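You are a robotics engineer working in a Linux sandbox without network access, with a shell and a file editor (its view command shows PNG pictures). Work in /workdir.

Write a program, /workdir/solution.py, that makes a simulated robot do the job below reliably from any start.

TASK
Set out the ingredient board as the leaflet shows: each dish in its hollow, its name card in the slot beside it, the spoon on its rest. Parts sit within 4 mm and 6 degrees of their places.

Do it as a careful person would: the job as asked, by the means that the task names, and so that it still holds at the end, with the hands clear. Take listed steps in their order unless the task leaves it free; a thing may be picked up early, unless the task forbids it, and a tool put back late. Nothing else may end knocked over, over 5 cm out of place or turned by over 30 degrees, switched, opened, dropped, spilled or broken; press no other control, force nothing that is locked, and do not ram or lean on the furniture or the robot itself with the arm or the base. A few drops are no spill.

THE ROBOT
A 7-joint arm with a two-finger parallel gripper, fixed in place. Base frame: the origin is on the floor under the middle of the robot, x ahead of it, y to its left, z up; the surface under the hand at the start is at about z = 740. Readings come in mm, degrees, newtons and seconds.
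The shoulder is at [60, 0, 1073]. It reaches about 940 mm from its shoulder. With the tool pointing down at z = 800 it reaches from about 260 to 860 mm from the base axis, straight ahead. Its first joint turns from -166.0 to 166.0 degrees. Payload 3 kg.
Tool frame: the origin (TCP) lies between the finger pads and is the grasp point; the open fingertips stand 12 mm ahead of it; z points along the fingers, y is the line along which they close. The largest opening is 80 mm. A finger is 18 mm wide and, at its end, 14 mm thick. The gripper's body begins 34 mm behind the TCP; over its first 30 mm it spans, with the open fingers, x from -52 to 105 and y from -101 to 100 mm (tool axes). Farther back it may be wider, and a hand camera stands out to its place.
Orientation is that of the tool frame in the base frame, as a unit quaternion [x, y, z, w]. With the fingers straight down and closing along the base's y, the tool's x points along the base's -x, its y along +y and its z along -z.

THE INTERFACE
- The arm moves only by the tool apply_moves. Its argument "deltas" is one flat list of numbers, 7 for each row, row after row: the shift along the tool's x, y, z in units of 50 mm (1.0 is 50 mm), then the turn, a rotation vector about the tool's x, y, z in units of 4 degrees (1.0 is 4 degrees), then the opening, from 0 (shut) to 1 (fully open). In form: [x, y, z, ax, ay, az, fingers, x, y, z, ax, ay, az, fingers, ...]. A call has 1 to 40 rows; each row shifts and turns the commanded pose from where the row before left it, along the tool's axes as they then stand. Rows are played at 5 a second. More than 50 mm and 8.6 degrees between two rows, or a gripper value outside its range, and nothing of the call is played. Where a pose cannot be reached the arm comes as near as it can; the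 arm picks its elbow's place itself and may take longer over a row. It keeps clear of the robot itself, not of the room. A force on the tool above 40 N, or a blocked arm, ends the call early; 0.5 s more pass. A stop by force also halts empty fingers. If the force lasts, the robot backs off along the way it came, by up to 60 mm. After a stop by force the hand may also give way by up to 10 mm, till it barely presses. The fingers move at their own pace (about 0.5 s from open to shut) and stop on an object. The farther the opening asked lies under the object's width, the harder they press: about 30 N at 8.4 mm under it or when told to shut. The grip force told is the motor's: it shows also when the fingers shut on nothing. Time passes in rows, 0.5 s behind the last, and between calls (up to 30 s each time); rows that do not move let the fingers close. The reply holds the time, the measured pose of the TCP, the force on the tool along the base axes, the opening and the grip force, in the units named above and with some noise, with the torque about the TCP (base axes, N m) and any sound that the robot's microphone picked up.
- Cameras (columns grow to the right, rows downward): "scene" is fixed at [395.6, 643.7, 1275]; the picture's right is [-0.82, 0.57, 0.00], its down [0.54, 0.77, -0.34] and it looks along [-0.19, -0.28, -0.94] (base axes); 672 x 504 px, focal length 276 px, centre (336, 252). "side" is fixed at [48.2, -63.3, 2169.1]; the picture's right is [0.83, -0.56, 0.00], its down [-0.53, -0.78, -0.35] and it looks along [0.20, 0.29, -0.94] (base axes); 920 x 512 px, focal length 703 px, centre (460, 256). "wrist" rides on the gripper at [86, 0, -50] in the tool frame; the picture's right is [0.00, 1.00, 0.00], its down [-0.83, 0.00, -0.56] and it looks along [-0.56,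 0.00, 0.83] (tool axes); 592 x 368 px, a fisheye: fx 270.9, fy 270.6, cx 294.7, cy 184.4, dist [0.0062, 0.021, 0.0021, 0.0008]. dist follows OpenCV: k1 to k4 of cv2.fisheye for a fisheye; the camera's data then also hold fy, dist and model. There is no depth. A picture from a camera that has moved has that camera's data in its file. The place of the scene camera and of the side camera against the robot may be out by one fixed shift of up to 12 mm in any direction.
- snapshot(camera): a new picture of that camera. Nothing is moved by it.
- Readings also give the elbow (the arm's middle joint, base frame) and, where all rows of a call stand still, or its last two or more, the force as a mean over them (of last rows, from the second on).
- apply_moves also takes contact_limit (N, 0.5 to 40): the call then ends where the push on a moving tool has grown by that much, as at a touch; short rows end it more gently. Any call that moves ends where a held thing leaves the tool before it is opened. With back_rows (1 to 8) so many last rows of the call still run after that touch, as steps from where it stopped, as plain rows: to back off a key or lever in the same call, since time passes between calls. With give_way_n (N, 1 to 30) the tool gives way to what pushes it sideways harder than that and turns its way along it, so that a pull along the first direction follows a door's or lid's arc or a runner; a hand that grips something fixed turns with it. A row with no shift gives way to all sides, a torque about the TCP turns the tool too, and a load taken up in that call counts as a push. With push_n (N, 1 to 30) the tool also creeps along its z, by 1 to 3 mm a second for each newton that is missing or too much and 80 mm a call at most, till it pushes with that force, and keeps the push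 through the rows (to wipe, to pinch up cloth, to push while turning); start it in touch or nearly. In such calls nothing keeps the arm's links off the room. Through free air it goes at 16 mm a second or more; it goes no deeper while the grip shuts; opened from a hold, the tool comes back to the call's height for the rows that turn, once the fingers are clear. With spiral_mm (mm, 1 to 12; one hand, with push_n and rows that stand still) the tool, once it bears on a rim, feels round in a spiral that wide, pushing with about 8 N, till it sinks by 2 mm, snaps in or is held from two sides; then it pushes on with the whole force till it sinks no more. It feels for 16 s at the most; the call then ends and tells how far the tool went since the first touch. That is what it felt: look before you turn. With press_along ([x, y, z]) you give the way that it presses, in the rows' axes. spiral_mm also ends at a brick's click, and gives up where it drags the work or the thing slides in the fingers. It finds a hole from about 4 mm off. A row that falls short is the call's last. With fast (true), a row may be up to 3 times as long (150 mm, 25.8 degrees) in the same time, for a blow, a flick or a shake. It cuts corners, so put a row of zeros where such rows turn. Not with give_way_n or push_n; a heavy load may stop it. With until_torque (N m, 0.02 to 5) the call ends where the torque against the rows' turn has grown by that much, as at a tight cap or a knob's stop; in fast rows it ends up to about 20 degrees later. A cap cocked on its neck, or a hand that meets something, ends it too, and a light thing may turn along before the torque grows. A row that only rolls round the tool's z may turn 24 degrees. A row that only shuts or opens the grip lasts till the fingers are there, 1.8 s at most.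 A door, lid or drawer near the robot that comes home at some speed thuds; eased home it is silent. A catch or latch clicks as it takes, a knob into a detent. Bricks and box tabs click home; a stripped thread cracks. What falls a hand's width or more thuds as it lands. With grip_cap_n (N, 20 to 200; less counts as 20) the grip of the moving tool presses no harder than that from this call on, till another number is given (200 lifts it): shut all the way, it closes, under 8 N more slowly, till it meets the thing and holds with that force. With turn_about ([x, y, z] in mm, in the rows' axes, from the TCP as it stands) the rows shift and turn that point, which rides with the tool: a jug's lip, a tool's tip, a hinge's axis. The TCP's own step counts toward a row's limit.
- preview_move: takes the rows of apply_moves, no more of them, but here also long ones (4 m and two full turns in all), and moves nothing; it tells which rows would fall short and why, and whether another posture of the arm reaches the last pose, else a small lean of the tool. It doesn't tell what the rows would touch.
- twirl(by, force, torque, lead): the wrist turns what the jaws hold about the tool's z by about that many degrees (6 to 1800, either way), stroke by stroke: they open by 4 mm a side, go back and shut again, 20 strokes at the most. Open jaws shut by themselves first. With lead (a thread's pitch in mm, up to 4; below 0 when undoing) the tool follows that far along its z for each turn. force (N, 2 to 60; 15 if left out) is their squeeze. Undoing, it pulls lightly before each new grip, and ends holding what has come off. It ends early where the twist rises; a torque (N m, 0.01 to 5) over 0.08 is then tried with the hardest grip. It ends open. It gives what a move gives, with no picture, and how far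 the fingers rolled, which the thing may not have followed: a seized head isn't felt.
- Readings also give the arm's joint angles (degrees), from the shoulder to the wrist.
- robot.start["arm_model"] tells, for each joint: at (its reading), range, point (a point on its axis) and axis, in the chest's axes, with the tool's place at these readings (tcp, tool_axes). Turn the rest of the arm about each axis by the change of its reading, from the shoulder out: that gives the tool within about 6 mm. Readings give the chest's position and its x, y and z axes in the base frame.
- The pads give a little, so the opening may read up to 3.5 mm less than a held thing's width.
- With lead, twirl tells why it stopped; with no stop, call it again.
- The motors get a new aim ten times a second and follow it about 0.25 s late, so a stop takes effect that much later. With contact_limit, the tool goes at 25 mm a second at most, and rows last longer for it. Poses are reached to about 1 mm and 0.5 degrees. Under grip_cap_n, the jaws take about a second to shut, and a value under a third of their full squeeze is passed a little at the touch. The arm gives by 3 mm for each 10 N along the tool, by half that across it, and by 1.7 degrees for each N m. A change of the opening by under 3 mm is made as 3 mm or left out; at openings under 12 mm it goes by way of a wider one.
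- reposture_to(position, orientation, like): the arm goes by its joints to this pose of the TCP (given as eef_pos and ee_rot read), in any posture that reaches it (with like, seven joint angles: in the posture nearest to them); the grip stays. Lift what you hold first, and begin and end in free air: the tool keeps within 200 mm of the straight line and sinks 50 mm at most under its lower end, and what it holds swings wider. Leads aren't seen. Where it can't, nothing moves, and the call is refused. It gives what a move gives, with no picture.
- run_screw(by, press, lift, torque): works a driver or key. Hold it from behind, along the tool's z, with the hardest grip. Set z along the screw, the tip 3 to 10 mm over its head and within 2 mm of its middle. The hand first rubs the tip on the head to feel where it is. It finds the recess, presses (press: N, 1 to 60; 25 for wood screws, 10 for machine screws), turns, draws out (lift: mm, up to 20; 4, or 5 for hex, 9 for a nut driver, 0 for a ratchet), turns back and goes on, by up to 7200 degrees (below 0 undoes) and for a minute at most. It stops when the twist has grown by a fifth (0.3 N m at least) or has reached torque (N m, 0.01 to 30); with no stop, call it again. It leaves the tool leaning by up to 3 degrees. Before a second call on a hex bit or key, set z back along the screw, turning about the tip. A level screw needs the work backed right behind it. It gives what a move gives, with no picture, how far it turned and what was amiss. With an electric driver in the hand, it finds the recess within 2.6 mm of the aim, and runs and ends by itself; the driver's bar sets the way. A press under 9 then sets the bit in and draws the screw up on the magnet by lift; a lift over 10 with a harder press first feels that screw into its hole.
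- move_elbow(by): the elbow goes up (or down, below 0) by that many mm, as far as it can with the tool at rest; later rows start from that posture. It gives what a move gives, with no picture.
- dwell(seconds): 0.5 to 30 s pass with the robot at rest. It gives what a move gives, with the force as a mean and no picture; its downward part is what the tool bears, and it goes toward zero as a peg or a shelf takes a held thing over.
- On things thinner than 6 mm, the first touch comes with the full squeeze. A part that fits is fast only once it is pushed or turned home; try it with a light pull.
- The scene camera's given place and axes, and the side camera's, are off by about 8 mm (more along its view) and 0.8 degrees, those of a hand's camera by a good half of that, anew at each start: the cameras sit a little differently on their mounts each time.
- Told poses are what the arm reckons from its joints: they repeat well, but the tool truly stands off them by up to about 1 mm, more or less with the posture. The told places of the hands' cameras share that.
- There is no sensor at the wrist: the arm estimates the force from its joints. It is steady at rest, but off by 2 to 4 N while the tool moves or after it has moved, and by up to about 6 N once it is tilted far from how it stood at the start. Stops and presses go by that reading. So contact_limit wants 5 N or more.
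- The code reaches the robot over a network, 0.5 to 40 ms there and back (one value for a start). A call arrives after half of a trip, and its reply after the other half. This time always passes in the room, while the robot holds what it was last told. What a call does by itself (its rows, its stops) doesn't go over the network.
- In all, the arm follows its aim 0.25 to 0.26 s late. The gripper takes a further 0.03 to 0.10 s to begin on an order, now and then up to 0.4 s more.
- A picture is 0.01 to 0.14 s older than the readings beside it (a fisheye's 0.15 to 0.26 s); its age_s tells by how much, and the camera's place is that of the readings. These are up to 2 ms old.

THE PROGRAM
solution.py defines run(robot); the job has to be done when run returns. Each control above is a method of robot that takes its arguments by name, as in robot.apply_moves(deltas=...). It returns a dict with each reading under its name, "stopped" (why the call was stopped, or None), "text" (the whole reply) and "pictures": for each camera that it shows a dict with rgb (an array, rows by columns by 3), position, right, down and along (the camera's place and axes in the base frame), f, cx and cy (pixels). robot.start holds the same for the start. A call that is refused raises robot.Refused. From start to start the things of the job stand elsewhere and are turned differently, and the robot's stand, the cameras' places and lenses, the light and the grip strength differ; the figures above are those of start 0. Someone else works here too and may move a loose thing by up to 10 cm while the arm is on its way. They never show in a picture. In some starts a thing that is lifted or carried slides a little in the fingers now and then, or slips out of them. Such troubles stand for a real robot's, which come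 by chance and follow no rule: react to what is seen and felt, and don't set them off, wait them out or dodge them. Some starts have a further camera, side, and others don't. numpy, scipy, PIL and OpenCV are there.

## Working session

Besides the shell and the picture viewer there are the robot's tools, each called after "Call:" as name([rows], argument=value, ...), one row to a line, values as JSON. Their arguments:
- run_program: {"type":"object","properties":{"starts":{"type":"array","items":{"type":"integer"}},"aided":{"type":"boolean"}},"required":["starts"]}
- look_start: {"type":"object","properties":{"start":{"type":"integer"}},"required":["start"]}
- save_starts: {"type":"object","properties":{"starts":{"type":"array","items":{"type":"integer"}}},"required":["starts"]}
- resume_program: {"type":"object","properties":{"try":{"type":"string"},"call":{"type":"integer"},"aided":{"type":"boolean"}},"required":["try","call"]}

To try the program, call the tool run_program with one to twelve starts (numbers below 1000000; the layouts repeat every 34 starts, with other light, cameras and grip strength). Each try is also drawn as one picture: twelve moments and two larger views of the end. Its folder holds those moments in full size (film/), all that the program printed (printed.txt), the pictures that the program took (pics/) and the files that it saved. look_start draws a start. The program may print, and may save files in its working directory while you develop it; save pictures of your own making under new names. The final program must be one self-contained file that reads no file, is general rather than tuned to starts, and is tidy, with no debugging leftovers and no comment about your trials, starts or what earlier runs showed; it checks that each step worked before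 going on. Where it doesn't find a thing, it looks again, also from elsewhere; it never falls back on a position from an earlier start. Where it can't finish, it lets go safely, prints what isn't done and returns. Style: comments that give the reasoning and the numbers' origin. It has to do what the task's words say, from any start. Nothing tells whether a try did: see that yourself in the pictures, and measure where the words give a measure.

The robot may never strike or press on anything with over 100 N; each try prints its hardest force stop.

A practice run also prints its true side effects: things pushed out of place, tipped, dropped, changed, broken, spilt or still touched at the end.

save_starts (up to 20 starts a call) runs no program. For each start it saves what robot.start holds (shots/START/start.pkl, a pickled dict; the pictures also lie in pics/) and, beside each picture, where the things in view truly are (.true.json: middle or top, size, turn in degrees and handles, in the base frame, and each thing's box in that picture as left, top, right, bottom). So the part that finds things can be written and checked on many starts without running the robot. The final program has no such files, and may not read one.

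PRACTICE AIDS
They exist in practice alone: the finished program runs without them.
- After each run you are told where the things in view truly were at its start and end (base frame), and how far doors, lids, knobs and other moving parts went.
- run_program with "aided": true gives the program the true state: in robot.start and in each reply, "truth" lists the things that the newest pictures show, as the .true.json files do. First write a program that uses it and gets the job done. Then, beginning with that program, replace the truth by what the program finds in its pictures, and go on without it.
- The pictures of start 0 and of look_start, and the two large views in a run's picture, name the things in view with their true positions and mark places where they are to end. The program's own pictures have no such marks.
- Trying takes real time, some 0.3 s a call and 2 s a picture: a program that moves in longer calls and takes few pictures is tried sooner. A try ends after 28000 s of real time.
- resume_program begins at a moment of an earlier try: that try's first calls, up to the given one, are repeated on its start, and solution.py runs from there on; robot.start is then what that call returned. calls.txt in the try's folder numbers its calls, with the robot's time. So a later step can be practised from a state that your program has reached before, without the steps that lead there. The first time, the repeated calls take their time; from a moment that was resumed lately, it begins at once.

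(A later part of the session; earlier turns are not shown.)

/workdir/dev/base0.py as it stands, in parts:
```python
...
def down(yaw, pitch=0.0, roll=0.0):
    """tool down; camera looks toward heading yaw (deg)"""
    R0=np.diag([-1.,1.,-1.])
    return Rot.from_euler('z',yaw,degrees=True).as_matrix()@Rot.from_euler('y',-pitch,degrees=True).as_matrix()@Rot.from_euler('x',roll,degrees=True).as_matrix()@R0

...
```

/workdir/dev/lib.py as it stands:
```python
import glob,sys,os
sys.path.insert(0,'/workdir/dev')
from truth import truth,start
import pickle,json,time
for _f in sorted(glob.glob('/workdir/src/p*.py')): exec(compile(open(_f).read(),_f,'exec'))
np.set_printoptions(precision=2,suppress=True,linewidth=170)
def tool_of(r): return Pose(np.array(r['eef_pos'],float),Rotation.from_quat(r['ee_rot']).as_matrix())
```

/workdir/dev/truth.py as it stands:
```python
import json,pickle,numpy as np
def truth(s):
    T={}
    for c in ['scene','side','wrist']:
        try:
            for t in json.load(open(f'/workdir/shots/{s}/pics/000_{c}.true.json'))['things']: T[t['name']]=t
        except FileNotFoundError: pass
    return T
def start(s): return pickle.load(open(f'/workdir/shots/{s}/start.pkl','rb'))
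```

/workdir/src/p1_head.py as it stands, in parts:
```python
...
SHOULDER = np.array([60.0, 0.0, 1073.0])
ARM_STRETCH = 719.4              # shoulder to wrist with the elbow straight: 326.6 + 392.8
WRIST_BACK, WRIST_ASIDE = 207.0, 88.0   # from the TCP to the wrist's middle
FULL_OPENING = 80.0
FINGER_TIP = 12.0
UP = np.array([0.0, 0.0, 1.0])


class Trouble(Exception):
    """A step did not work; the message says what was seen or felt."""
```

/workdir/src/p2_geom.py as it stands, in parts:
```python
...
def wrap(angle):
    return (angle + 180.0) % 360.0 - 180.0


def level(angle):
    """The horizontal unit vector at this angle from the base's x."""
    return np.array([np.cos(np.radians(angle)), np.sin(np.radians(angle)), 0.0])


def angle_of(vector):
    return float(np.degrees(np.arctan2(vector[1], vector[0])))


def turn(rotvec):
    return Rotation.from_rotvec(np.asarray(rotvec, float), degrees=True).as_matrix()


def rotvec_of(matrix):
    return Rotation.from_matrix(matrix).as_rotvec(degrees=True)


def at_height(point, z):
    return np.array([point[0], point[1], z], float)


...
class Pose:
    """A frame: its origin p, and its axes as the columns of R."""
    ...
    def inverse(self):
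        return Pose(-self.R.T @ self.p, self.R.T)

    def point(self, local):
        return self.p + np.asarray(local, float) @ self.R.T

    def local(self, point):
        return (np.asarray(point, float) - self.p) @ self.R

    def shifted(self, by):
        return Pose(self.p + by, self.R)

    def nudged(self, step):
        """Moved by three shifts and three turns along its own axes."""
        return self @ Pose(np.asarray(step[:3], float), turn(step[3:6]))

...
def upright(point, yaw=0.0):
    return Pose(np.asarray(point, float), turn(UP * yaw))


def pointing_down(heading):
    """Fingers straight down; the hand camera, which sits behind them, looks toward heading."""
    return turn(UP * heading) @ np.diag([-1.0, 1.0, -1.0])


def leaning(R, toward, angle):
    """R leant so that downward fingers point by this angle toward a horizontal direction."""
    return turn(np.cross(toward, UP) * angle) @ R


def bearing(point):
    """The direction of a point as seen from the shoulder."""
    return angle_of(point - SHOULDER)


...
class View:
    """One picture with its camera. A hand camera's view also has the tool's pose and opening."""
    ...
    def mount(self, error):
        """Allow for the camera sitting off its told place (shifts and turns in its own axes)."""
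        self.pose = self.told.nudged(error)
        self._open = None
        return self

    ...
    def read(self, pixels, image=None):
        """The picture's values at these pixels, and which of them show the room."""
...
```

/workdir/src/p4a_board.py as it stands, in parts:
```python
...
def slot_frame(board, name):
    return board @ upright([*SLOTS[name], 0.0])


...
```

View /workdir/v/m1.png

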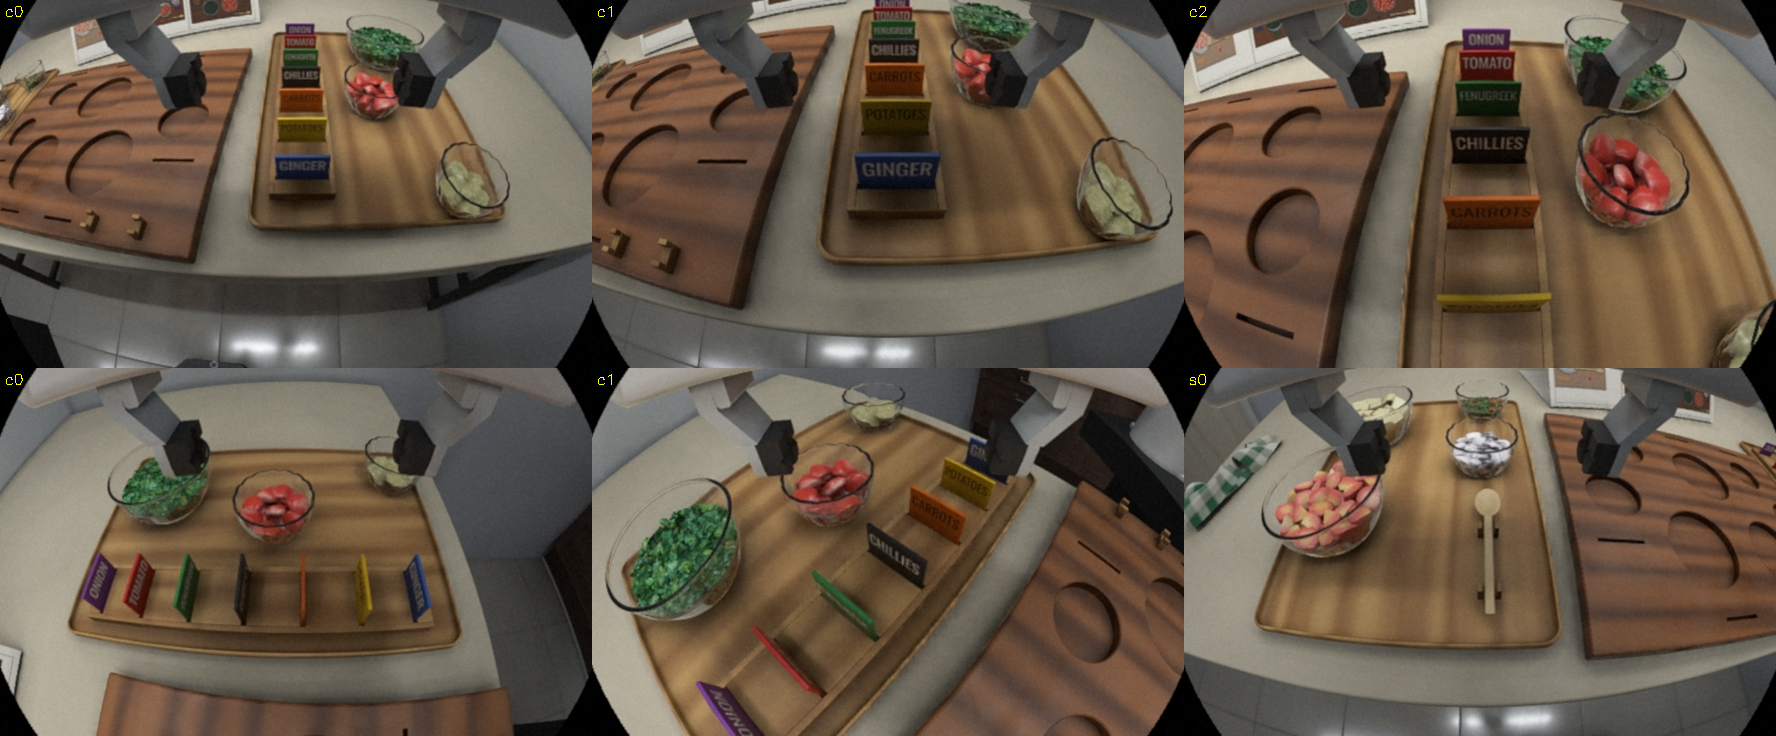

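```bash
cd /workdir/dev; python -c "
from lib import *
for s in (0,4):
  st=start(s)
  print(st.keys())
  for k,v in st['arm_model'].items(): print(k,v)
  print(st['eef_pos'],st['joint angles'])
"; cat ../runs/009_start0/printed.txt | tail -40; cat ../runs/006_start0/printed.txt | tail -30 | cut -c1-220
```

```text
dict_keys(['stopped', 'text', 'clock', 'eef_pos', 'ee_rot', 'force', 'torque', 'gripper_width', 'gripper_force', 'joint angles', 'elbow', 'chest position', 'chest axes', 'pictures', 'arm_model'])
at [63.22, -0.57, 0.66, 127.84, 0.0, 52.75, 63.89]
range [[-164.0, 164.0], [-99.0, 99.0], [-164.0, 164.0], [6.0, 174.0], [-164.0, 164.0], [-33.0, 179.0], [-209.0, 119.0]]
point [[60.0, 0.0, 0.0], [60.0, 0.0, 0.0], [58.6, -2.8, 316.0], [94.9, 71.2, 316.8], [251.4, 390.5, 150.0], [251.4, 390.5, 150.0], [290.2, 469.5, 43.0]]
axis [[0.0, 0.0, 1.0], [-0.8927, 0.4506, 0.0], [-0.0045, -0.0089, 1.0], [-0.8979, 0.4402, -0.0001], [0.3504, 0.7146, -0.6055], [-0.8979, 0.4403, -0.0001], [0.0, -0.0002, -1.0]]
slides [False, False, False, False, False, False, False]
tcp [290.2, 469.5, -57.0]
tool_axes [[-1.0, 0.0002, 0.0], [0.0002, 1.0, -0.0002], [0.0, -0.0002, -1.0]]
[290.4, 469.6, 1016.0] [63.2, -0.6, 0.7, 127.8, 0.0, 52.7, 63.9]
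dict_keys(['stopped', 'text', 'clock', 'eef_pos', 'ee_rot', 'force', 'torque', 'gripper_width', 'gripper_force', 'joint angles', 'elbow', 'chest position', 'chest axes', 'pictures', 'arm_model'])
at [-41.89, -5.17, -2.41, 136.96, -0.28, 48.22, -44.1]
range [[-164.0, 164.0], [-99.0, 99.0], [-164.0, 164.0], [6.0, 174.0], [-164.0, 164.0], [-33.0, 179.0], [-209.0, 119.0]]
point [[60.0, 0.0, 0.0], [60.0, 0.0, 0.0], [38.8, 19.0, 314.7], [97.6, -38.4, 322.1], [342.4, -276.2, 127.7], [342.4, -276.2, 127.7], [405.6, -337.4, 20.7]]
axis [[0.0, 0.0, 1.0], [0.6677, 0.7444, 0.0], [-0.0671, 0.0602, 0.9959], [0.6983, 0.7158, 0.0038], [0.5354, -0.5188, -0.6664], [0.696, 0.7181, 0.0001], [0.0, 0.0002, -1.0]]
slides [False, False, False, False, False, False, False]
tcp [405.6, -337.4, -79.3]
tool_axes [[-1.0, 0.0, 0.0], [0.0, 1.0, 0.0002], [0.0, 0.0002, -1.0]]
[405.8, -337.5, 993.7] [-41.9, -5.2, -2.4, 137.0, -0.3, 48.2, -44.1]
(array([-0.2,  0. ,  0.5]), array([ 0.06, -0.15, -0.03]))
(array([-0.7,  0. ,  0.3]), array([ 0.02, -0.26,  0.08]))
(array([-0.6,  0. ,  0.3]), array([ 0.02, -0.26,  0.08]))
(array([-0.6,  0. ,  0.3]), array([ 0.02, -0.26,  0.08]))
(array([-0.6,  0. ,  0.3]), array([ 0.02, -0.26,  0.08]))
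(array([-0.6,  0. ,  0.3]), array([ 0.02, -0.26,  0.08]))
dwell (array([-0.6,  0. ,  0.3]), array([ 0.02, -0.26,  0.08]))
dwell (array([-0.6,  0. ,  0.3]), array([ 0.02, -0.26,  0.08]))
dwell (array([-0.6,  0. ,  0.3]), array([ 0.02, -0.26,  0.08]))
dwell (array([-0.6,  0. ,  0.3]), array([ 0.02, -0.26,  0.08]))
step (array([-0.2, -0.5,  0.3]), array([ 0.06, -0.15, -0.03]))
step (array([-0.7, -0.2,  0.4]), array([ 0.02, -0.26,  0.08]))
step (array([-1. , -0.2,  0.4]), array([ 0.02, -0.26,  0.08]))
step (array([-0.5, -0.8,  0.5]), array([ 0.02, -0.26,  0.08]))
step (array([-0.1,  0.1,  0.6]), array([ 0.02, -0.26,  0.08]))
step (array([-0.5,  0. ,  0.6]), array([ 0.02, -0.26,  0.08]))
0 0 [-0.13 -0.55 -0.2 ] 0.0 [1.1, -1.5, 4.2] (0, 748.0) (0, 748.0) 8.6 (0, 748.0) (0, 748.0)
1 0 [ 0.48 -0.03  1.  ] 0.15 [0.0, -1.1, -0.2] (0, 749.0) (3, 748.0) 8.6 (3, 748.0) (3, 748.0)
2 0 [-0.3  0.   0.3] -0.1 [-0.2, -0.7, 1.4] (0, 748.0) (3, 748.0) 8.6 (3, 748.0) (3, 748.0)
3 0 [-1.16  0.1   2.2 ] -0.04 [0.3, -0.6, -0.1] (0, 750.0) (0, 748.0) 8.6 (0, 748.0) (0, 748.0)
0 0.5 [0.03 0.52 0.3 ] 0.0 [-0.2, -0.1, 0.9] (1, 748.0) (4, 748.0) 8.6 (8, 748.0) (8, 748.0)
1 0.5 [-0.46  0.42 -0.1 ] 0.0 [1.5, -0.6, 0.6] (0, 748.0) (0, 748.0) 8.6 (0, 748.0) (0, 748.0)
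2 0.5 [-0.25  0.5   0.1 ] 0.0 [0.4, -2.4, 0.1] (0, 748.0) (0, 748.0) 8.6 (0, 748.0) (0, 748.0)
3 0.5 [-0.03  0.3   2.  ] 0.0 [-1.5, -1.5, 1.1] (0, 750.0) (0, 748.0) 8.6 (0, 748.0) (0, 748.0)
0 -0.5 [ 0.22 -0.47 -0.2 ] 0.0 [-0.9, -2.1, 2.6] (0, 748.0) (0, 748.0) 8.6 (0, 748.0) (0, 748.0)
1 -0.5 [ 0.45 -0.95 10.5 ] 0.15 [-0.9, -1.0, -0.7] (0, 759.0) (0, 748.0) 8.6 (0, 748.0) (0, 748.0)
2 -0.5 [ 0.62 -0.02  0.3 ] -0.22 [-1.4, -0.4, 0.4] (1, 748.0) (0, 748.0) 8.6 (0, 748.0) (0, 748.0)
3 -0.5 [0.26 0.17 2.  ] 0.0 [0.9, -0.1, -1.2] (0, 750.0) (0, 748.0) 8.6 (0, 748.0) (0, 748.0)
0 0 [ 0.48 -0.03  0.3 ] 0.0 [-0.7, -1.8, 0.4] (0, 748.0) (4, 748.0) 8.6 (4, 748.0) (4, 748.0)
1 0 [ 0.2  -0.18  0.  ] -0.04 [-0.1, -0.9, -1.2] (0, 748.0) (3, 748.0) 8.6 (3, 748.0) (3, 748.0)
2 0 [-0.73  0.13  0.6 ] 0.04 [-1.9, 0.9, 2.1] (0, 749.0) (4, 748.0) 8.6 (6, 748.0) (6, 748.0)
3 0 [-1.23  0.17  1.9 ] 0.1 [-1.5, -0.8, 1.1] (0, 750.0) (0, 748.0) 8.6 (0, 748.0) (0, 748.0)
0 0.5 [-0.74  0.27  0.3 ] 0.0 [-0.2, -2.2, 1.4] (0, 748.0) (0, 748.0) 8.6 (0, 748.0) (0, 748.0)
1 0.5 [0.32 0.39 1.1 ] 0.0 [0.1, -0.9, -0.5] (0, 749.0) (0, 748.0) 8.6 (0, 748.0) (0, 748.0)
2 0.5 [-0.11  0.51  0.6 ] -0.06 [-0.8, -0.6, 1.1] (0, 749.0) (4, 748.0) 8.6 (8, 748.0) (8, 748.0)
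3 0.5 [0.17 0.52 2.  ] 0.0 [0.1, -2.2, 0.1] (0, 750.0) (0, 748.0) 8.6 (0, 748.0) (0, 748.0)
0 -0.5 [ 0.14 -0.26 -0.1 ] 0.0 [0.2, -1.1, 1.3] (0, 748.0) (2, 748.0) 8.6 (2, 748.0) (2, 748.0)
1 -0.5 [ 0.49 -0.31  0.9 ] 0.15 [-0.4, -0.7, 1.1] (0, 749.0) (0, 748.0) 8.6 (0, 748.0) (0, 748.0)
2 -0.5 [-0.33 -0.78  0.3 ] -0.1 [0.1, 0.3, -1.4] (0, 748.0) (4, 748.0) 8.6 (8, 748.0) (8, 748.0)
3 -0.5 [-0.55 -0.72  2.3 ] 0.0 [-0.3, -0.9, -1.0] (0, 750.0) (0, 748.0) 8.6 (0, 748.0) (0, 748.0)
carrot portion dish -90 0 stopped None depth 3.2000000000000455
Traceback (most recent call last):
  File "solution.py", line 67, in run
    rim('carrot portion dish',-90,0,3,'e0')
    ~~~^^^^^^^^^^^^^^^^^^^^^^^^^^^^^^^^^^^^
  File "solution.py", line 60, in rim
    tr(n); q=a.p.copy()
    ~~^^^
  File "solution.py", line 49, in tr
    if t['name']==n: print('   ',n,t['centre'],t['yaw'],t['tilt'],t['foot_top_z'],'| eef',r['eef_pos'],'w',r['gripper_width'],r['gripper_force'],'F',r['force'],r['torque'])
                                                                                          ~^^^^^^^^^^^
KeyError: 'eef_pos'
```

```bash
cd /workdir; cat > src/p3_arm.py <<'E'


# ---------------------------------------------------------------------------------------------
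# The arm
# ---------------------------------------------------------------------------------------------

def attitude(tool):
    """A tool pose's heading, counted within the last joint's range, and its lean in that heading."""
    axis = np.cross(-UP, tool.R[:, 2])
    lean = axis / (np.linalg.norm(axis) + 1e-12) * tool.tilt
    middle = bearing(tool.p) + WRIST_MIDDLE
    heading = middle + wrap(angle_of(-(turn(-lean) @ tool.R)[:, 0]) - middle)
    return heading, turn(-UP * heading) @ lean


def spare_reach(tool):
    """How far the arm is from being stretched straight at this pose."""
    z = tool.R[:, 2]
    span = tool.p - WRIST_BACK * z - SHOULDER
    return ARM_STRETCH - np.hypot(span @ z, np.linalg.norm(np.cross(span, z)) - WRIST_ASIDE)


def spare_roll(tool):
    """How far the last joint is from the end of its range at this pose."""
    return WRIST_RANGE - abs(wrap(attitude(tool)[0] - bearing(tool.p) - WRIST_MIDDLE))


def within_reach(tool):
    """The pose, drawn toward the robot as far as it takes to leave the elbow a little bent."""
    while spare_reach(tool) < 15:
        tool = tool.shifted(-5 * level(bearing(tool.p)))
    return tool


def eased(count):
    """The share of a move done after each row, at least count rows, starting and ending gently."""
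    rows = np.arange(1, count + 1 + (4 if count > 1 else 0))
    speed = np.minimum(np.minimum(rows, rows[::-1]) / 3.0, 1.0)
    return np.cumsum(speed) / speed.sum()


class Arm:
    """Moves to poses in the base frame, keeps the latest readings and takes hand-camera views."""

    def __init__(self, robot):
        self.robot = robot
        self.mount = np.zeros(6)
        self._read(robot.start)
        self.aim, self.opening = self.tool, self.width

    def _read(self, reply):
        self.tool = Pose(np.array(reply["eef_pos"], float), Rotation.from_quat(reply["ee_rot"]).as_matrix())
        self.width, self.stopped = reply["gripper_width"], reply["stopped"]

    def _play(self, poses, **options):
        """Pass through poses a row apart. Returns False if the robot ended the move early."""
        for first in range(0, len(poses), 40):
            deltas = []
            for pose in poses[first:first + 40]:
                row = self.aim.inverse() @ pose
                deltas += [*row.p / 50, *rotvec_of(row.R) / 4, min(self.opening / FULL_OPENING, 1.0)]
                self.aim = pose
            self._read(self.robot.apply_moves(deltas=[float(d) for d in deltas], **options))
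            if self.stopped:
                self.aim = self.tool
                return False
        # Rows count from the robot's own aim, which drifts from ours by up to 1 mm, while a pose is
        # met to 0.5 mm: a third of each small miss is put down to drift.
        miss = self.aim.inverse() @ self.tool
        share = 0.35 if np.linalg.norm(miss.p) < 3 else 1.0
        self.aim = self.aim.nudged(share * np.concatenate([miss.p, rotvec_of(miss.R)]))
        return True

    def _way(self, goal, step, swing):
        """Poses along the straight line to a goal. Heading and lean are blended apart, so the wrist
        turns the way its range allows and a held dish stays level."""
        (heading, lean), (end_heading, end_lean) = attitude(self.aim), attitude(goal)
        turning = np.hypot(end_heading - heading, np.linalg.norm(end_lean - lean))
        count = int(np.ceil(max(np.linalg.norm(goal.p - self.aim.p) / step, turning / swing, 1)))
        return [Pose(self.aim.p + s * (goal.p - self.aim.p),
                     turn(UP * (heading + s * (end_heading - heading)))
                     @ turn(lean + s * (end_lean - lean)) @ pointing_down(0)) for s in eased(count)]

    def go(self, goal, step=45.0, swing=8.0):
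        """Move through free air, by at most step mm and swing degrees a row."""
        if not self._play(self._way(goal, step, swing) + [goal]):
            raise Trouble(f"a move was stopped: {self.stopped}")
        miss = goal.inverse() @ self.tool
        if np.linalg.norm(miss.p) > 5 or np.linalg.norm(rotvec_of(miss.R)) > 3:
            raise Trouble("the arm could not reach a pose")

    def feel(self, goal, step=4.0):
        """Move slowly until the goal is reached or something is touched. True on a touch."""
        return not self._play(self._way(goal, step, 2.0), contact_limit=TOUCH)

    def set_opening(self, opening, **options):
        self.opening = opening
        self._play([self.aim] * 3, **options)

    def look(self):
        """A hand-camera view. The camera's picture is up to 0.26 s old, so the arm rests first."""
        self._read(self.robot.dwell(seconds=0.5))
        picture = self.robot.snapshot(camera="wrist")["pictures"]["wrist"]
        return View(picture, self.tool, self.width).mount(self.mount)
E
python - <<'E'
import re
p='/workdir/src/p1_head.py'; s=open(p).read()
s=s.replace("FULL_OPENING = 80.0\n","WRIST_MIDDLE, WRIST_RANGE = 45.0, 164.0  # the last joint's range, as the tool's heading less its bearing\nFULL_OPENING = 80.0\n")
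s=s.replace("FINGER_TIP = 12.0\n","FINGER_TIP = 12.0\nTOUCH = 6.0                      # the force reading wanders by 2 to 4 N while the tool moves\n")
open(p,'w').write(s)
p='/workdir/src/p2_geom.py'; s=open(p).read()
s=s.replace('''def pointing_down(heading):
    """Fingers straight down; the hand camera, which sits behind them, looks toward heading."""
    return turn(UP * heading) @ np.diag([-1.0, 1.0, -1.0])
''','''def pointing_down(heading, pitch=0.0):
    """Fingers down, with the hand camera behind them looking toward heading. A pitch raises the
    camera's side of the hand; at 34 degrees the camera looks straight down."""
    return turn(UP * heading) @ turn([0, pitch, 0]) @ np.diag([-1.0, 1.0, -1.0])
''')
open(p,'w').write(s)
E
cd dev; python -c "
from lib import *
R=pointing_down(0,34); print(R@[-0.56,0,0.83], R@[86,0,-50])
for c in (1,2,3,5,10): e=eased(c); print(len(e),np.diff(np.r_[0,e]).max()*c)
print(attitude(Pose(np.array([400,100,800.]),leaning(pointing_down(170,30),level(20),5))))
"
```

```text
[ 0.  0. -1.] [-43.34   0.    89.54]
1 1.0
6 0.5
7 0.6000000000000002
9 0.7142857142857145
14 0.8333333333333337
(169.32284878637472, array([-2.65, 34.31,  0.  ]))
```

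```bash
cd /workdir; df -h . | tail -1; ls runs/010_start29/pics | head; sed -i 's/(4 if count > 1 else 0)/(2 if count > 1 else 0)/' src/p3_arm.py
cat > src/p5_things.py <<'E'


# ---------------------------------------------------------------------------------------------
# The things to be set out. Each has its frame in the middle of its foot, with z up.
# ---------------------------------------------------------------------------------------------

def box_gap(points, low, high):
    """The distance of points from a box; below 0 inside it."""
    beyond = np.maximum(np.asarray(low) - points, points - np.asarray(high))
    return np.linalg.norm(np.maximum(beyond, 0), axis=-1) + np.minimum(beyond.max(-1), 0)


def rolled(pose, angle, pivot):
    """A pose rolled about its own x, through a point this high over its foot."""
    return pose @ Pose(UP * pivot, turn([angle, 0, 0])) @ upright(-UP * pivot)


class Dish:
    """Pinched by its rim, one finger inside: the large ones are wider than the gripper opens."""
    opening, thickness = 24.0, WALL

    def __init__(self, name):
        self.name, self.label, self.size, self.pose = name, f"{name} dish", SIZES[name], None

    def place(self, board):
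        return board @ upright([*HOLLOWS[self.name], -HOLLOW_DEPTH])

    def gap(self, points):
        q = self.pose.local(points)
        flat = np.stack([np.hypot(q[..., 0], q[..., 1]), q[..., 2]], -1)
        return box_gap(flat, (-np.inf, -np.inf), (self.size.radius, self.size.height))

    def holds(self):
        """(cost, the tool in the thing's frame). The TCP is 4 mm under the rim: 5 mm deeper the
        inner finger would meet the food."""
        pinch = np.array([self.size.radius - 2.7, 0.0, self.size.height - 4.0])
        return [(0.15 * abs(pitch), Pose(pinch, leaning(pointing_down(side, pitch), level(180), self.size.slope)))
                for side in (90, -90) for pitch in (0, 15, -15, 30)]

    def stances(self, pose, picking):
        """(cost, pose) for the poses that are as good as this one."""
        return [(0.0, pose @ upright(np.zeros(3), yaw)) for yaw in range(0, 360, 10)]


class Card:
    """Held by its faces. The hand may pitch in the card's plane to reach far."""
    opening, thickness = 20.0, CARD[1]

    def __init__(self, name):
        self.name, self.label, self.pose = name, f"{name} card", None

    def place(self, board):
        return slot_frame(board, self.name).shifted(-UP * SLOT_DEPTH)

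    def gap(self, points):
        return box_gap(self.pose.local(points), (-CARD[0] / 2, -CARD[1] / 2, 0), (CARD[0] / 2, CARD[1] / 2, CARD[2]))

    def holds(self):
        """6 mm under the top the whole pads bear; a higher hold keeps the hand off the leaflet."""
        return [(0.15 * abs(pitch) + (6 - depth), Pose(UP * (CARD[2] - depth), pointing_down(0, pitch)))
                for depth in (6, 2, -2) for pitch in (0, 10, -10, 20, -20, 30, 40)]

    def stances(self, pose, picking):
        """A slot leaves a card 8 degrees of play. Let go at over 3.5, it would not stand upright."""
        rolls = (0, 2.5, -2.5, 5, -5) if picking else (0, 1.5, -1.5)
        return [(3.0 * abs(roll), rolled(pose @ upright(np.zeros(3), yaw), roll, SLOT_DEPTH - 3))
                for yaw in (0, 180) for roll in rolls]


class Spoon:
    """Held across its handle, between the two forks that it lies in."""
    opening, thickness = 26.0, SPOON_HANDLE

    def __init__(self):
        self.name, self.label, self.pose = "spoon", "spoon", None

    def place(self, board):
        return board @ upright([*REST, REST_RISE])

    def gap(self, points):
        half = SPOON_BOWL[2]
        return box_gap(self.pose.local(points), (-SPOON_HALF, -half, -10), (SPOON_HALF, half, SPOON_THICK + 2))

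    def holds(self):
        """The fingers' lowest corners reach 3 mm under the handle, half way down to the tray."""
        return [(0.15 * abs(pitch), Pose(np.array([-3.0, 0.0, fingertip_drop(pitch) - 3.0]), pointing_down(side, pitch)))
                for side in (0, 180) for pitch in (0, 10, -10, 20, -20, 30)]

    def stances(self, pose, picking):
        return [(0.0, pose)]


def fingertip_drop(pitch):
    return FINGER_TIP * np.cos(np.radians(pitch)) + 9.0 * abs(np.sin(np.radians(pitch)))


# ---------------------------------------------------------------------------------------------
# Choosing how to hold a thing
# ---------------------------------------------------------------------------------------------

def box_points(low, high, spacing):
    axes = [np.linspace(a, b, int(np.ceil((b - a) / spacing)) + 1) for a, b in zip(low, high)]
    return np.stack(np.meshgrid(*axes), -1).reshape(-1, 3)


# The hand's underside and upper rim and the hand camera's housing, in the tool's axes. All that
# stands on the table is widest at its foot or open to above, so a hand that is clear at the end of
# a straight descent is clear all the way.
HAND = np.concatenate([box_points((-52, -101, -34), (32, 101, -34), 10),
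                       box_points((-52, -101, -126), (32, 101, -126), 45),
                       box_points((60, -25, -75), (105, 25, -30), 13)])


def finger_points(opening):
    return np.array([[x, side * (opening / 2 + y), z] for side in (-1, 1) for x in (-9, 0, 9)
                     for y, z in ((0, 12), (7, 12), (14, 12), (15, 3), (15, -6), (21, -15), (27, -24))])


class Planner:
    """Weighs tool poses by the arm's reach and by the room that the hand has."""

    def __init__(self, things):
        self.things, self.leaflet = things, None

    def clearance(self, tool, thing):
        hand = tool.point(HAND)
        points = np.concatenate([hand, tool.point(finger_points(thing.opening))])
        gaps = [hand[:, 2].min() - (BOARD_Z + 16)]  # the spoon rest stands that high
        gaps += [other.gap(points).min() for other in self.things if other is not thing
                 and other.pose is not None and np.linalg.norm(other.pose.p - tool.p) < 230]
        if self.leaflet is not None:
            gaps.append(box_gap(self.leaflet.local(points), (0, 0, -100), (*LEAFLET, 0)).min())
        return min(gaps)

    def cost(self, tool, thing):
        reach, roll = spare_reach(tool), spare_roll(tool)
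        if reach < 1.5 or roll < 8:
            return np.inf
        gap = self.clearance(tool, thing)
        cramped = max(0.0, 330 - np.linalg.norm((tool.p - WRIST_BACK * tool.R[:, 2] - SHOULDER)[:2]))
        return (max(0.0, 20 - reach) ** 2 / 15 + max(0.0, 50 - roll) ** 2 / 150 + cramped / 15
                + max(0.0, 14 - gap) ** 2 / 10 + 8 * max(0.0, 3 - gap))

    def best_stance(self, thing, pose, hold, picking, heading):
        """(cost, tool) for this hold on the thing at this pose, with little turning from heading."""
        options = []
        for cost, stance in thing.stances(pose, picking):
            tool = stance @ hold
            options.append((cost + self.cost(tool, thing) + 0.01 * abs(attitude(tool)[0] - heading), tool))
        return min(options, key=lambda option: option[0])

    def grip(self, thing, place, heading):
        """The tool's pose for taking a thing in such a way that it can also be set in its place."""
        options = []
        for cost, hold in thing.holds():
            picking, tool = self.best_stance(thing, thing.pose, hold, True, heading)
            placing, _ = self.best_stance(thing, place, hold, False, attitude(tool)[0])
            options.append((cost + picking + placing, tool, hold))
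        cost, tool, hold = min(options, key=lambda option: option[0])
        if not np.isfinite(cost):
            raise Trouble(f"the {thing.label} is out of reach")
        return tool, hold
E
cat > dev/t10.py <<'E'
from lib import *
def tpose(t): return upright([*t['centre'][:2],t['foot_top_z'][0]],t['yaw'])
def world(s):
    T=truth(s); b=T['ingredient board']; board=upright([*b['centre'][:2],BOARD_Z],b['yaw'])
    D=[Dish(n) for n in NAMES]; C=[Card(n) for n in NAMES]; S=Spoon()
    for d in D: d.pose=tpose(T[d.name+' portion dish'])
    for d in C: d.pose=tpose(T[d.name+' name card'])
    S.pose=tpose(T['pointing spoon'])
    return board,D,C,S
if __name__=='__main__':
  for s in map(int,sys.argv[1:]) if sys.argv[1:] else range(34):
    try: board,D,C,S=world(s)
    except KeyError as e: print(s,'missing',e); continue
    P=Planner(D+C+[S]); h=45; out=[]; t0=time.time()
    order=sorted(D,key=lambda d:(d.size is LARGE,-np.linalg.norm(d.place(board).p-SHOULDER)))+sorted(C,key=lambda d:-np.linalg.norm(d.place(board).p-SHOULDER))+[S]
    for t in order:
        try: tool,hold=P.grip(t,t.place(board),h)
        except Trouble as e: out.append(str(e)); t.pose=t.place(board); continue
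        c2,tool2=P.best_stance(t,t.place(board),hold,False,attitude(tool)[0]); h=attitude(tool2)[0]
        g=(P.clearance(tool,t),P.clearance(tool2,t)); r=(spare_reach(tool),spare_reach(tool2)); ro=(spare_roll(tool),spare_roll(tool2))
        if min(g)<7 or min(r)<10 or hold.tilt>25 or min(ro)<25: out.append('%s g%.0f/%.0f r%.0f/%.0f w%.0f/%.0f t%.0f/%.0f/%.0f'%(t.label,*g,*r,*ro,hold.tilt,tool.tilt,tool2.tilt))
        t.pose=t.place(board)
    print(s,'%.1fs'%(time.time()-t0),' | '.join(out))
E
cd dev; python t10.py
```

```text
/dev/vda        252G  1.8G   80G   3% /
000_scene.json
000_scene.png
000_side.json
000_side.png
000_wrist.json
000_wrist.png
003_wrist.json
003_wrist.png
007_wrist.json
007_wrist.png
0 2.8s tomato card g20/-4 r140/134 w98/138 t0/0/2 | potato card g20/1 r305/163 w91/127 t0/0/2 | chilli card g20/-4 r224/169 w95/116 t0/0/2 | ginger card g18/1 r375/244 w88/152 t30/30/30 | onion card g28/0 r96/379 w100/108 t0/0/2 | fenugreek card g28/-4 r181/434 w97/143 t0/0/2 | carrot card g40/-3 r265/462 w93/126 t0/0/2 | spoon g4/6 r236/452 w70/110 t0/0/0
1 2.5s tomato card g19/-4 r70/63 w51/131 t0/0/2 | chilli card g20/-4 r153/75 w94/112 t0/0/2 | potato card g20/1 r236/80 w90/122 t0/0/2 | ginger card g18/1 r308/209 w88/142 t30/30/30 | onion card g28/0 r26/280 w99/103 t0/0/2 | fenugreek card g28/-4 r111/369 w96/131 t0/0/2 | carrot card g40/-3 r194/378 w93/117 t0/0/2 | spoon g5/12 r178/346 w85/44 t10/10/10
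2 2.8s tomato card g20/-4 r131/88 w100/134 t0/0/2 | potato card g20/1 r297/110 w92/124 t0/0/2 | chilli card g19/-4 r215/110 w97/114 t0/0/2 | ginger card g18/1 r366/219 w90/146 t30/30/30 | onion card g28/0 r86/319 w101/106 t0/0/2 | fenugreek card g28/-4 r172/392 w98/136 t0/0/2 | carrot card g40/-3 r255/410 w95/121 t0/0/2
3 3.0s chilli card g20/-4 r128/86 w89/105 t0/0/2 | tomato card g19/-4 r47/102 w93/126 t0/0/2 | potato card g20/1 r205/105 w85/115 t0/0/2 | onion card g18/1 r37/224 w94/54 t30/30/30 | ginger card g18/1 r170/270 w66/135 t30/30/30 | carrot card g32/-3 r166/393 w87/106 t0/0/2 | fenugreek card g36/-4 r86/403 w91/120 t0/0/2 | spoon g4/6 r257/353 w57/93 t0/0/0
4 2.7s fenugreek card g16/-4 r101/118 w92/112 t0/0/2 | carrot card g19/-3 r181/123 w88/121 t0/0/2 | ginger card g16/0 r256/169 w83/100 t0/0/2 | onion card g17/1 r49/149 w95/133 t30/30/30 | tomato card g36/-4 r61/393 w94/97 t0/0/2 | chilli card g36/-4 r142/409 w90/133 t0/0/2 | potato card g44/1 r220/420 w86/115 t0/0/2 | spoon g7/6 r243/116 w59/19 t0/0/0
5 2.6s tomato card g20/-4 r75/80 w96/133 t0/0/2 | chilli card g20/-4 r158/95 w93/112 t0/0/2 | potato card g20/1 r238/99 w89/123 t0/0/2 | ginger card g18/1 r313/220 w86/144 t30/30/30 | onion card g28/0 r32/301 w97/104 t0/0/2 | fenugreek card g28/-4 r116/385 w94/133 t0/0/2 | carrot card g40/-3 r198/397 w91/118 t0/0/2 | spoon g6/6 r224/376 w65/104 t0/0/0
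6 2.8s tomato card g20/-4 r94/95 w96/130 t0/0/2 | chilli card g20/-4 r177/97 w93/109 t0/0/2 | potato card g20/1 r257/107 w88/119 t0/0/2 | ginger card g18/1 r331/246 w86/140 t30/30/30 | onion card g28/0 r51/297 w97/99 t0/0/2 | fenugreek card g28/-4 r135/399 w94/128 t0/0/2 | carrot card g40/-3 r217/402 w91/113 t0/0/2
7 2.4s chilli card g19/-4 r92/37 w91/109 t0/0/2 | tomato card g19/-4 r23/31 w94/128 t10/10/10 | potato card g19/1 r171/47 w87/119 t0/0/2 | onion card g9/1 r13/196 w97/48 t30/30/30 | ginger card g18/1 r140/199 w63/137 t30/30/30 | carrot card g32/-3 r130/343 w89/112 t0/0/2 | fenugreek card g36/-4 r50/342 w93/125 t0/0/2
8 2.6s fenugreek card g16/-4 r110/98 w63/38 t0/0/2 | carrot card g19/-3 r185/107 w68/118 t0/0/2 | ginger card g16/0 r252/143 w74/98 t0/0/2 | onion card g18/1 r72/147 w89/129 t30/30/30 | tomato card g36/-4 r74/366 w87/94 t0/0/2 | chilli card g36/-4 r149/401 w83/128 t0/0/2 | potato card g44/1 r220/402 w78/110 t0/0/2
9 3.6s chilli card g20/-4 r181/169 w82/99 t0/0/2 | potato card g20/1 r251/200 w76/110 t0/0/2 | tomato card g20/-4 r107/206 w86/122 t0/0/2 | onion card g28/0 r67/340 w88/84 t0/0/2 | ginger card g18/1 r333/379 w72/132 t30/30/30 | carrot card g32/-3 r216/469 w79/93 t0/0/2 | fenugreek card g36/-4 r144/497 w84/112 t0/0/2 | spoon g5/6 r366/411 w55/80 t0/0/0
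10 2.7s chilli card g20/-4 r245/180 w60/42 t0/0/2 | tomato card g20/-4 r165/185 w56/130 t0/0/2 | potato card g20/1 r320/195 w83/118 t0/0/2 | onion card g28/0 r123/370 w94/93 t0/0/2 | ginger card g18/1 r396/329 w79/142 t30/30/30 | carrot card g32/-3 r283/483 w86/108 t0/0/2 | fenugreek card g36/-4 r205/485 w90/127 t0/0/2 | spoon g16/6 r293/443 w72/91 t0/0/0
11 2.4s fenugreek dish g6/12 r21/309 w85/116 t31/31/31 | chilli card g17/-5 r106/4 w88/102 t30/30/30 | potato card g19/1 r160/16 w83/110 t10/10/10 | tomato card g18/-4 r14/11 w91/119 t20/20/20 | the onion card is out of reach | ginger card g18/1 r224/212 w81/125 t30/30/30 | carrot card g32/-3 r105/286 w86/100 t0/0/2 | fenugreek card g36/-4 r27/309 w89/111 t0/0/2
12 2.6s tomato card g20/-4 r95/48 w101/133 t0/0/2 | chilli card g20/-4 r180/68 w98/114 t0/0/2 | potato card g20/1 r263/68 w94/124 t0/0/2 | ginger card g18/1 r332/187 w92/144 t30/30/30 | onion card g28/0 r50/277 w102/106 t0/0/2 | fenugreek card g28/-4 r136/353 w99/134 t0/0/2 | carrot card g40/-3 r222/369 w96/120 t0/0/2 | spoon g5/6 r195/352 w64/107 t0/0/0
13 2.6s tomato card g20/-4 r140/125 w98/136 t0/0/2 | potato card g20/1 r305/150 w91/125 t0/0/2 | chilli card g20/-4 r224/151 w95/114 t0/0/2 | ginger card g18/1 r375/247 w88/149 t30/30/30 | onion card g28/0 r95/359 w100/105 t0/0/2 | fenugreek card g28/-4 r181/428 w97/138 t0/0/2 | carrot card g40/-3 r265/449 w93/122 t0/0/2
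14 2.7s chilli card g20/-4 r135/48 w89/106 t0/0/2 | tomato card g20/-4 r54/63 w92/125 t0/0/2 | potato card g19/1 r212/66 w84/116 t0/0/2 | onion card g18/1 r44/193 w94/52 t30/30/30 | ginger card g18/1 r176/234 w66/134 t30/30/30 | carrot card g32/-3 r174/356 w87/107 t0/0/2 | fenugreek card g36/-4 r93/365 w91/120 t0/0/2
15 3.4s chilli card g20/-4 r158/54 w93/109 t0/0/2 | tomato card g20/-4 r75/54 w96/129 t0/0/2 | potato card g20/1 r238/65 w89/119 t0/0/2 | onion card g28/0 r32/255 w97/100 t0/0/2 | ginger card g18/1 r313/213 w86/138 t30/30/30 | fenugreek card g28/-4 r116/359 w94/126 t0/0/2 | carrot card g40/-3 r198/360 w91/112 t0/0/2
16 3.0s tomato card g20/-4 r108/66 w44/137 t0/0/2 | potato card g19/1 r281/93 w98/127 t0/0/2 | chilli card g19/-4 r195/100 w101/117 t0/0/2 | ginger card g18/1 r344/188 w96/149 t30/30/30 | onion card g28/0 r63/313 w104/110 t0/0/2 | fenugreek card g28/-4 r151/370 w102/140 t0/0/2 | carrot card g40/-3 r238/395 w100/126 t0/0/2 | spoon g5/6 r186/386 w69/112 t0/0/0
17 3.1s carrot card g19/-3 r198/63 w91/127 t0/0/2 | fenugreek card g16/-4 r116/69 w94/118 t0/0/2 | onion card g17/1 r59/70 w97/138 t30/30/30 | ginger card g16/0 r275/136 w86/108 t0/0/2 | chilli card g36/-4 r158/337 w93/141 t0/0/2 | tomato card g44/-4 r75/362 w96/109 t0/0/2 | potato card g44/1 r238/367 w89/125 t0/0/2
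18 2.9s tomato card g20/-4 r62/75 w97/130 t0/0/2 | chilli card g20/-4 r146/80 w94/110 t0/0/2 | potato card g20/1 r228/88 w91/120 t0/0/2 | ginger card g18/1 r301/227 w88/140 t30/30/30 | onion card g28/0 r19/282 w99/101 t0/0/2 | fenugreek card g28/-4 r104/380 w96/128 t0/0/2 | carrot card g40/-3 r187/385 w93/114 t0/0/2
19 2.4s tomato card g20/-4 r93/64 w100/135 t0/0/2 | potato card g19/1 r262/87 w93/125 t0/0/2 | chilli card g20/-4 r178/89 w97/115 t0/0/2 | ginger card g18/1 r330/196 w91/146 t30/30/30 | onion card g28/0 r49/299 w101/107 t0/0/2 | fenugreek card g28/-4 r135/369 w98/136 t0/0/2 | carrot card g40/-3 r219/388 w95/122 t0/0/2
20 2.5s tomato card g19/-4 r203/151 w101/139 t0/0/2 | potato card g19/1 r371/183 w93/129 t0/0/2 | chilli card g19/-4 r289/191 w98/117 t0/0/2 | ginger card g18/1 r434/253 w91/155 t30/30/30 | onion card g28/0 r158/401 w102/108 t0/0/2 | fenugreek card g28/-4 r244/449 w100/146 t0/0/2 | carrot card g40/-3 r329/482 w96/128 t0/0/2 | spoon g7/6 r231/473 w77/110 t0/0/0
21 2.4s chilli card g19/-4 r92/41 w91/107 t0/0/2 | tomato card g19/-4 r23/48 w94/126 t10/10/10 | potato card g19/1 r171/57 w87/116 t0/0/2 | onion card g9/1 r13/189 w97/51 t30/30/30 | ginger card g18/1 r140/223 w63/134 t30/30/30 | carrot card g32/-3 r130/349 w89/108 t0/0/2 | fenugreek card g36/-4 r50/355 w93/121 t0/0/2 | spoon g4/12 r190/299 w93/51 t10/10/10
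22 2.6s tomato card g20/-4 r121/117 w94/131 t0/0/2 | chilli card g20/-4 r202/122 w91/110 t0/0/2 | potato card g20/1 r280/131 w86/120 t0/0/2 | ginger card g18/1 r355/262 w83/142 t30/30/30 | onion card g28/0 r78/322 w96/99 t0/0/2 | fenugreek card g28/-4 r160/421 w93/129 t0/0/2 | carrot card g40/-3 r241/427 w88/113 t0/0/2
23 2.7s tomato card g20/-4 r140/136 w98/134 t0/0/2 | chilli card g20/-4 r224/156 w95/112 t0/0/2 | potato card g20/1 r305/158 w91/124 t0/0/2 | ginger card g18/1 r375/263 w88/147 t30/30/30 | onion card g28/0 r95/360 w100/103 t0/0/2 | fenugreek card g28/-4 r181/439 w97/136 t0/0/2 | carrot card g40/-3 r265/456 w93/119 t0/0/2 | spoon g14/6 r230/434 w74/103 t0/0/0
24 2.5s chilli card g20/-4 r135/82 w89/105 t0/0/2 | tomato card g20/-4 r54/97 w92/126 t0/0/2 | potato card g19/1 r212/100 w84/115 t0/0/2 | onion card g18/1 r44/221 w94/54 t30/30/30 | ginger card g18/1 r176/265 w66/135 t30/30/30 | carrot card g32/-3 r174/389 w87/106 t0/0/2 | fenugreek card g36/-4 r93/398 w91/120 t0/0/2
25 2.5s tomato card g20/-4 r48/37 w51/132 t0/0/2 | chilli card g20/-4 r132/51 w95/113 t0/0/2 | potato card g20/1 r214/54 w91/122 t0/0/2 | ginger card g18/1 r287/182 w89/142 t30/30/30 | onion card g18/1 r30/224 w99/43 t30/30/30 | fenugreek card g24/-4 r89/343 w52/131 t0/0/2 | carrot card g40/-3 r173/354 w93/118 t0/0/2 | spoon g6/6 r199/335 w61/106 t0/0/0
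26 2.4s chilli card g20/-4 r98/43 w82/99 t0/0/2 | potato card g20/1 r168/76 w77/108 t0/0/2 | tomato card g20/-4 r24/88 w86/118 t0/0/2 | onion card g18/1 r25/157 w88/61 t30/30/30 | ginger card g18/1 r118/283 w74/124 t30/30/30 | carrot card g32/-3 r133/348 w79/95 t0/0/2 | fenugreek card g36/-4 r60/377 w84/109 t0/0/2
27 2.6s chilli card g20/-4 r177/137 w87/108 t0/0/2 | tomato card g19/-4 r98/138 w91/130 t0/0/2 | potato card g20/1 r251/149 w81/119 t0/0/2 | onion card g28/0 r57/333 w92/97 t0/0/2 | ginger card g18/1 r331/285 w78/141 t30/30/30 | fenugreek card g28/-4 r137/440 w89/127 t0/0/2 | carrot card g40/-3 r214/441 w84/111 t0/0/2
28 2.7s chilli card g18/-5 r118/6 w91/107 t20/20/20 | tomato card g19/-4 r23/12 w54/125 t10/10/10 | potato card g19/0 r171/12 w87/116 t0/0/0 | onion card g9/1 r13/140 w97/50 t30/30/30 | ginger card g18/1 r140/181 w63/132 t30/30/30 | carrot card g32/-3 r130/298 w89/108 t0/0/2 | fenugreek card g36/-4 r50/306 w93/120 t0/0/2 | spoon g16/6 r209/263 w56/98 t0/0/0
29 2.6s chilli card g19/-4 r188/150 w80/101 t0/0/2 | potato card g19/1 r256/178 w74/112 t0/0/2 | tomato card g19/-4 r115/181 w85/123 t0/0/2 | onion card g28/0 r76/327 w87/87 t0/0/2 | ginger card g18/1 r339/352 w70/133 t30/30/30 | carrot card g32/-3 r223/453 w77/97 t0/0/2 | fenugreek card g36/-4 r151/475 w83/115 t0/0/2
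30 2.4s chilli card g20/-4 r172/82 w88/104 t0/0/2 | tomato card g19/-4 r93/102 w92/125 t0/0/2 | potato card g20/1 r248/103 w83/114 t0/0/2 | onion card g28/0 r50/271 w93/93 t0/0/2 | ginger card g18/1 r327/273 w80/133 t30/30/30 | carrot card g32/-3 r211/389 w86/104 t0/0/2 | fenugreek card g36/-4 r131/401 w90/119 t0/0/2
31 2.3s tomato card g20/-4 r58/39 w97/132 t0/0/2 | chilli card g20/-4 r141/53 w94/113 t0/0/2 | potato card g20/1 r222/56 w90/122 t0/0/2 | ginger card g18/1 r296/185 w87/142 t30/30/30 | onion card g18/1 r40/224 w98/44 t30/30/30 | fenugreek card g19/-4 r99/345 w53/131 t0/0/2 | carrot card g40/-3 r182/356 w92/118 t0/0/2 | spoon g16/6 r210/336 w64/106 t0/0/0
32 2.6s fenugreek card g16/-4 r137/138 w89/113 t0/0/2 | carrot card g19/-3 r214/141 w84/122 t0/0/2 | ginger card g16/0 r285/192 w78/101 t0/0/2 | onion card g17/1 r91/161 w92/134 t30/30/30 | tomato card g36/-4 r98/416 w91/98 t0/0/2 | chilli card g36/-4 r177/423 w87/136 t0/0/2 | potato card g44/1 r251/440 w81/117 t0/0/2
33 2.4s tomato card g20/-4 r75/86 w96/131 t0/0/2 | chilli card g20/-4 r158/96 w93/111 t0/0/2 | potato card g20/1 r238/102 w89/121 t0/0/2 | ginger card g18/1 r313/231 w86/142 t30/30/30 | onion card g28/0 r32/299 w97/102 t0/0/2 | fenugreek card g28/-4 r116/391 w94/130 t0/0/2 | carrot card g40/-3 r198/399 w91/116 t0/0/2 | spoon g6/12 r199/364 w83/46 t10/10/10
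```

```bash
cd /workdir; cat > dev/exp1.py <<'E'
def run(robot):
    T={t['name']:t for t in robot.start['truth']}
    arm=Arm(robot); last={}
    def tr(n):
        r=robot.dwell(seconds=0.5)
        return [t for t in r['truth'] if t['name']==n][0]
    b=T['ingredient board']; board=upright([*b['centre'][:2],BOARD_Z],b['yaw']); h=board.yaw+90
    R=pointing_down(h)
    arm.go(Pose(board.point([0,60,100]),R)); arm.set_opening(0)
    for xy in ((0,60),(0,-10),(125,88),(125,30)):
        arm.go(Pose(board.point([*xy,30]),R)); arm.feel(Pose(board.point([*xy,-5]),R),1.0); r=robot.dwell(seconds=1); print('touch',xy,r['eef_pos'][2]-12,r['force'])
        arm.go(Pose(board.point([*xy,40]),R))
    arm.go(Pose(board.point([125,30,130]),R))
    n='fenugreek portion dish'
    for n,rad,top,d in (('tomato portion dish',38,786,level(h-90)),('potato portion dish',60,798,level(h-180))):
      # push from direction d
      R=pointing_down(angle_of(d)+(90 if rad==38 else -90)+(0 if rad==38 else 180))
      for depth in (3,8,13,18,23,28):
        arm.go(arm.aim.shifted(UP*(880-arm.aim.p[2])))
        if depth==3:
            arm.go(Pose(at_height(T[n]['centre'],880),R)); arm.look()
        c=np.array(tr(n)['centre'],float)
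        dd=d if rad==38 else level(h-90)
        R=pointing_down(angle_of(dd)+90)
        s=at_height(c,top-depth+12)
        arm.go(Pose(at_height(s+dd*(rad+32),880),R)); arm.go(Pose(s+dd*(rad+32),R)); arm.go(Pose(s+dd*(rad+(12 if depth<15 else 14)),R),2.0)
        t=tr(n); print(n[:6],depth,'thick %.1f'%((arm.tool.p-t['centre'])@dd-rad),'moved %.1f'%np.linalg.norm(c-t['centre']),t['tilt'],'z %.1f'%(top-arm.tool.p[2]+12),arm.width)
        arm.go(Pose(s+dd*(rad+32),R))
E
cat src/p1*.py src/p2*.py src/p3*.py dev/exp1.py > solution.py
```

```text
(no output)
```

Call:
run_program(starts=[0], aided=true)

```text
start 0: the program crashed; ended at 120 s after 66 calls; force stops 1, the hardest at 40 N; side effects: none; picture: runs/011_start0/film.png
truly, at the start (base frame, mm): ingredient board middle [355.0, 391.0, 756.0], turned -48.0 degrees; pointing spoon middle [105.0, 560.0, 754.0], turned 45.0 degrees; potato portion dish middle [134.0, 805.0, 771.0], turned -134.0 degrees; potato name card middle [534.0, 142.0, 765.0], turned -45.0 degrees; tomato portion dish middle [646.0, 132.0, 765.0], turned -29.0 degrees; tomato name card middle [664.0, 272.0, 765.0], turned -45.0 degrees; chilli portion dish middle [274.0, 735.0, 765.0], turned -102.0 degrees; chilli name card middle [599.0, 207.0, 765.0], turned -45.0 degrees; ginger portion dish middle [602.0, -14.0, 765.0], turned -147.0 degrees; ginger name card middle [501.0, 110.0, 765.0], turned -45.0 degrees; onion portion dish middle [185.0, 647.0, 765.0], turned -45.0 degrees; onion name card middle [696.0, 305.0, 765.0], turned -45.0 degrees; fenugreek portion dish middle [766.0, 193.0, 771.0], turned -45.0 degrees; fenugreek name card middle [631.0, 240.0, 765.0], turned -45.0 degrees; carrot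 portion dish middle [23.0, 688.0, 771.0], turned -25.0 degrees; carrot name card middle [566.0, 175.0, 765.0], turned -45.0 degrees
truly, at the end (base frame, mm): ingredient board middle [355.0, 391.0, 756.0], turned -48.0 degrees; pointing spoon middle [105.0, 560.0, 754.0], turned 45.0 degrees; potato portion dish middle [134.0, 805.0, 771.0], turned -134.0 degrees; potato name card middle [534.0, 142.0, 765.0], turned -45.0 degrees; tomato portion dish middle [636.0, 143.0, 765.0], turned -30.0 degrees; tomato name card middle [664.0, 272.0, 765.0], turned -45.0 degrees; chilli portion dish middle [274.0, 735.0, 765.0], turned -102.0 degrees; chilli name card middle [599.0, 207.0, 765.0], turned -45.0 degrees; ginger portion dish middle [602.0, -14.0, 765.0], turned -147.0 degrees; ginger name card middle [501.0, 110.0, 765.0], turned -45.0 degrees; onion portion dish middle [185.0, 647.0, 765.0], turned -45.0 degrees; onion name card middle [696.0, 305.0, 765.0], turned -45.0 degrees; fenugreek portion dish middle [766.0, 193.0, 771.0], turned -45.0 degrees; fenugreek name card middle [631.0, 240.0, 765.0], turned -45.0 degrees; carrot portion dish middle [23.0, 688.0, 771.0], turned -25.0 degrees; carrot name card middle [566.0, 175.0, 765.0], turned -45.0 degrees
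touch (0, 60) 748.2 [-1.0, -0.2, -0.1]
touch (0, -10) 758.3 [-1.0, -1.1, 0.6]
touch (125, 88) 748.4 [-1.6, -0.2, 0.3]
touch (125, 30) 758.2 [-0.5, -1.4, 0.3]
tomato 3 thick 14.4 moved 1.4 0 z 2.4 0.0
tomato 8 thick 14.0 moved 1.4 0 z 8.1 0.0
tomato 13 thick 14.4 moved 1.4 0 z 13.2 0.0
tomato 18 thick 14.3 moved 0.0 0 z 17.9 0.0
tomato 23 thick 18.3 moved 3.6 0 z 22.6 0.0
tomato 28 thick 21.2 moved 7.1 0 z 27.2 0.0
Traceback (most recent call last):
  File "solution.py", line 394, in run
    arm.go(Pose(at_height(T[n]['centre'],880),R)); arm.look()
    ~~~~~~^^^^^^^^^^^^^^^^^^^^^^^^^^^^^^^^^^^^^^^
  File "solution.py", line 359, in go
    raise Trouble("the arm could not reach a pose")
<run_path>.Trouble: the arm could not reach a pose
```

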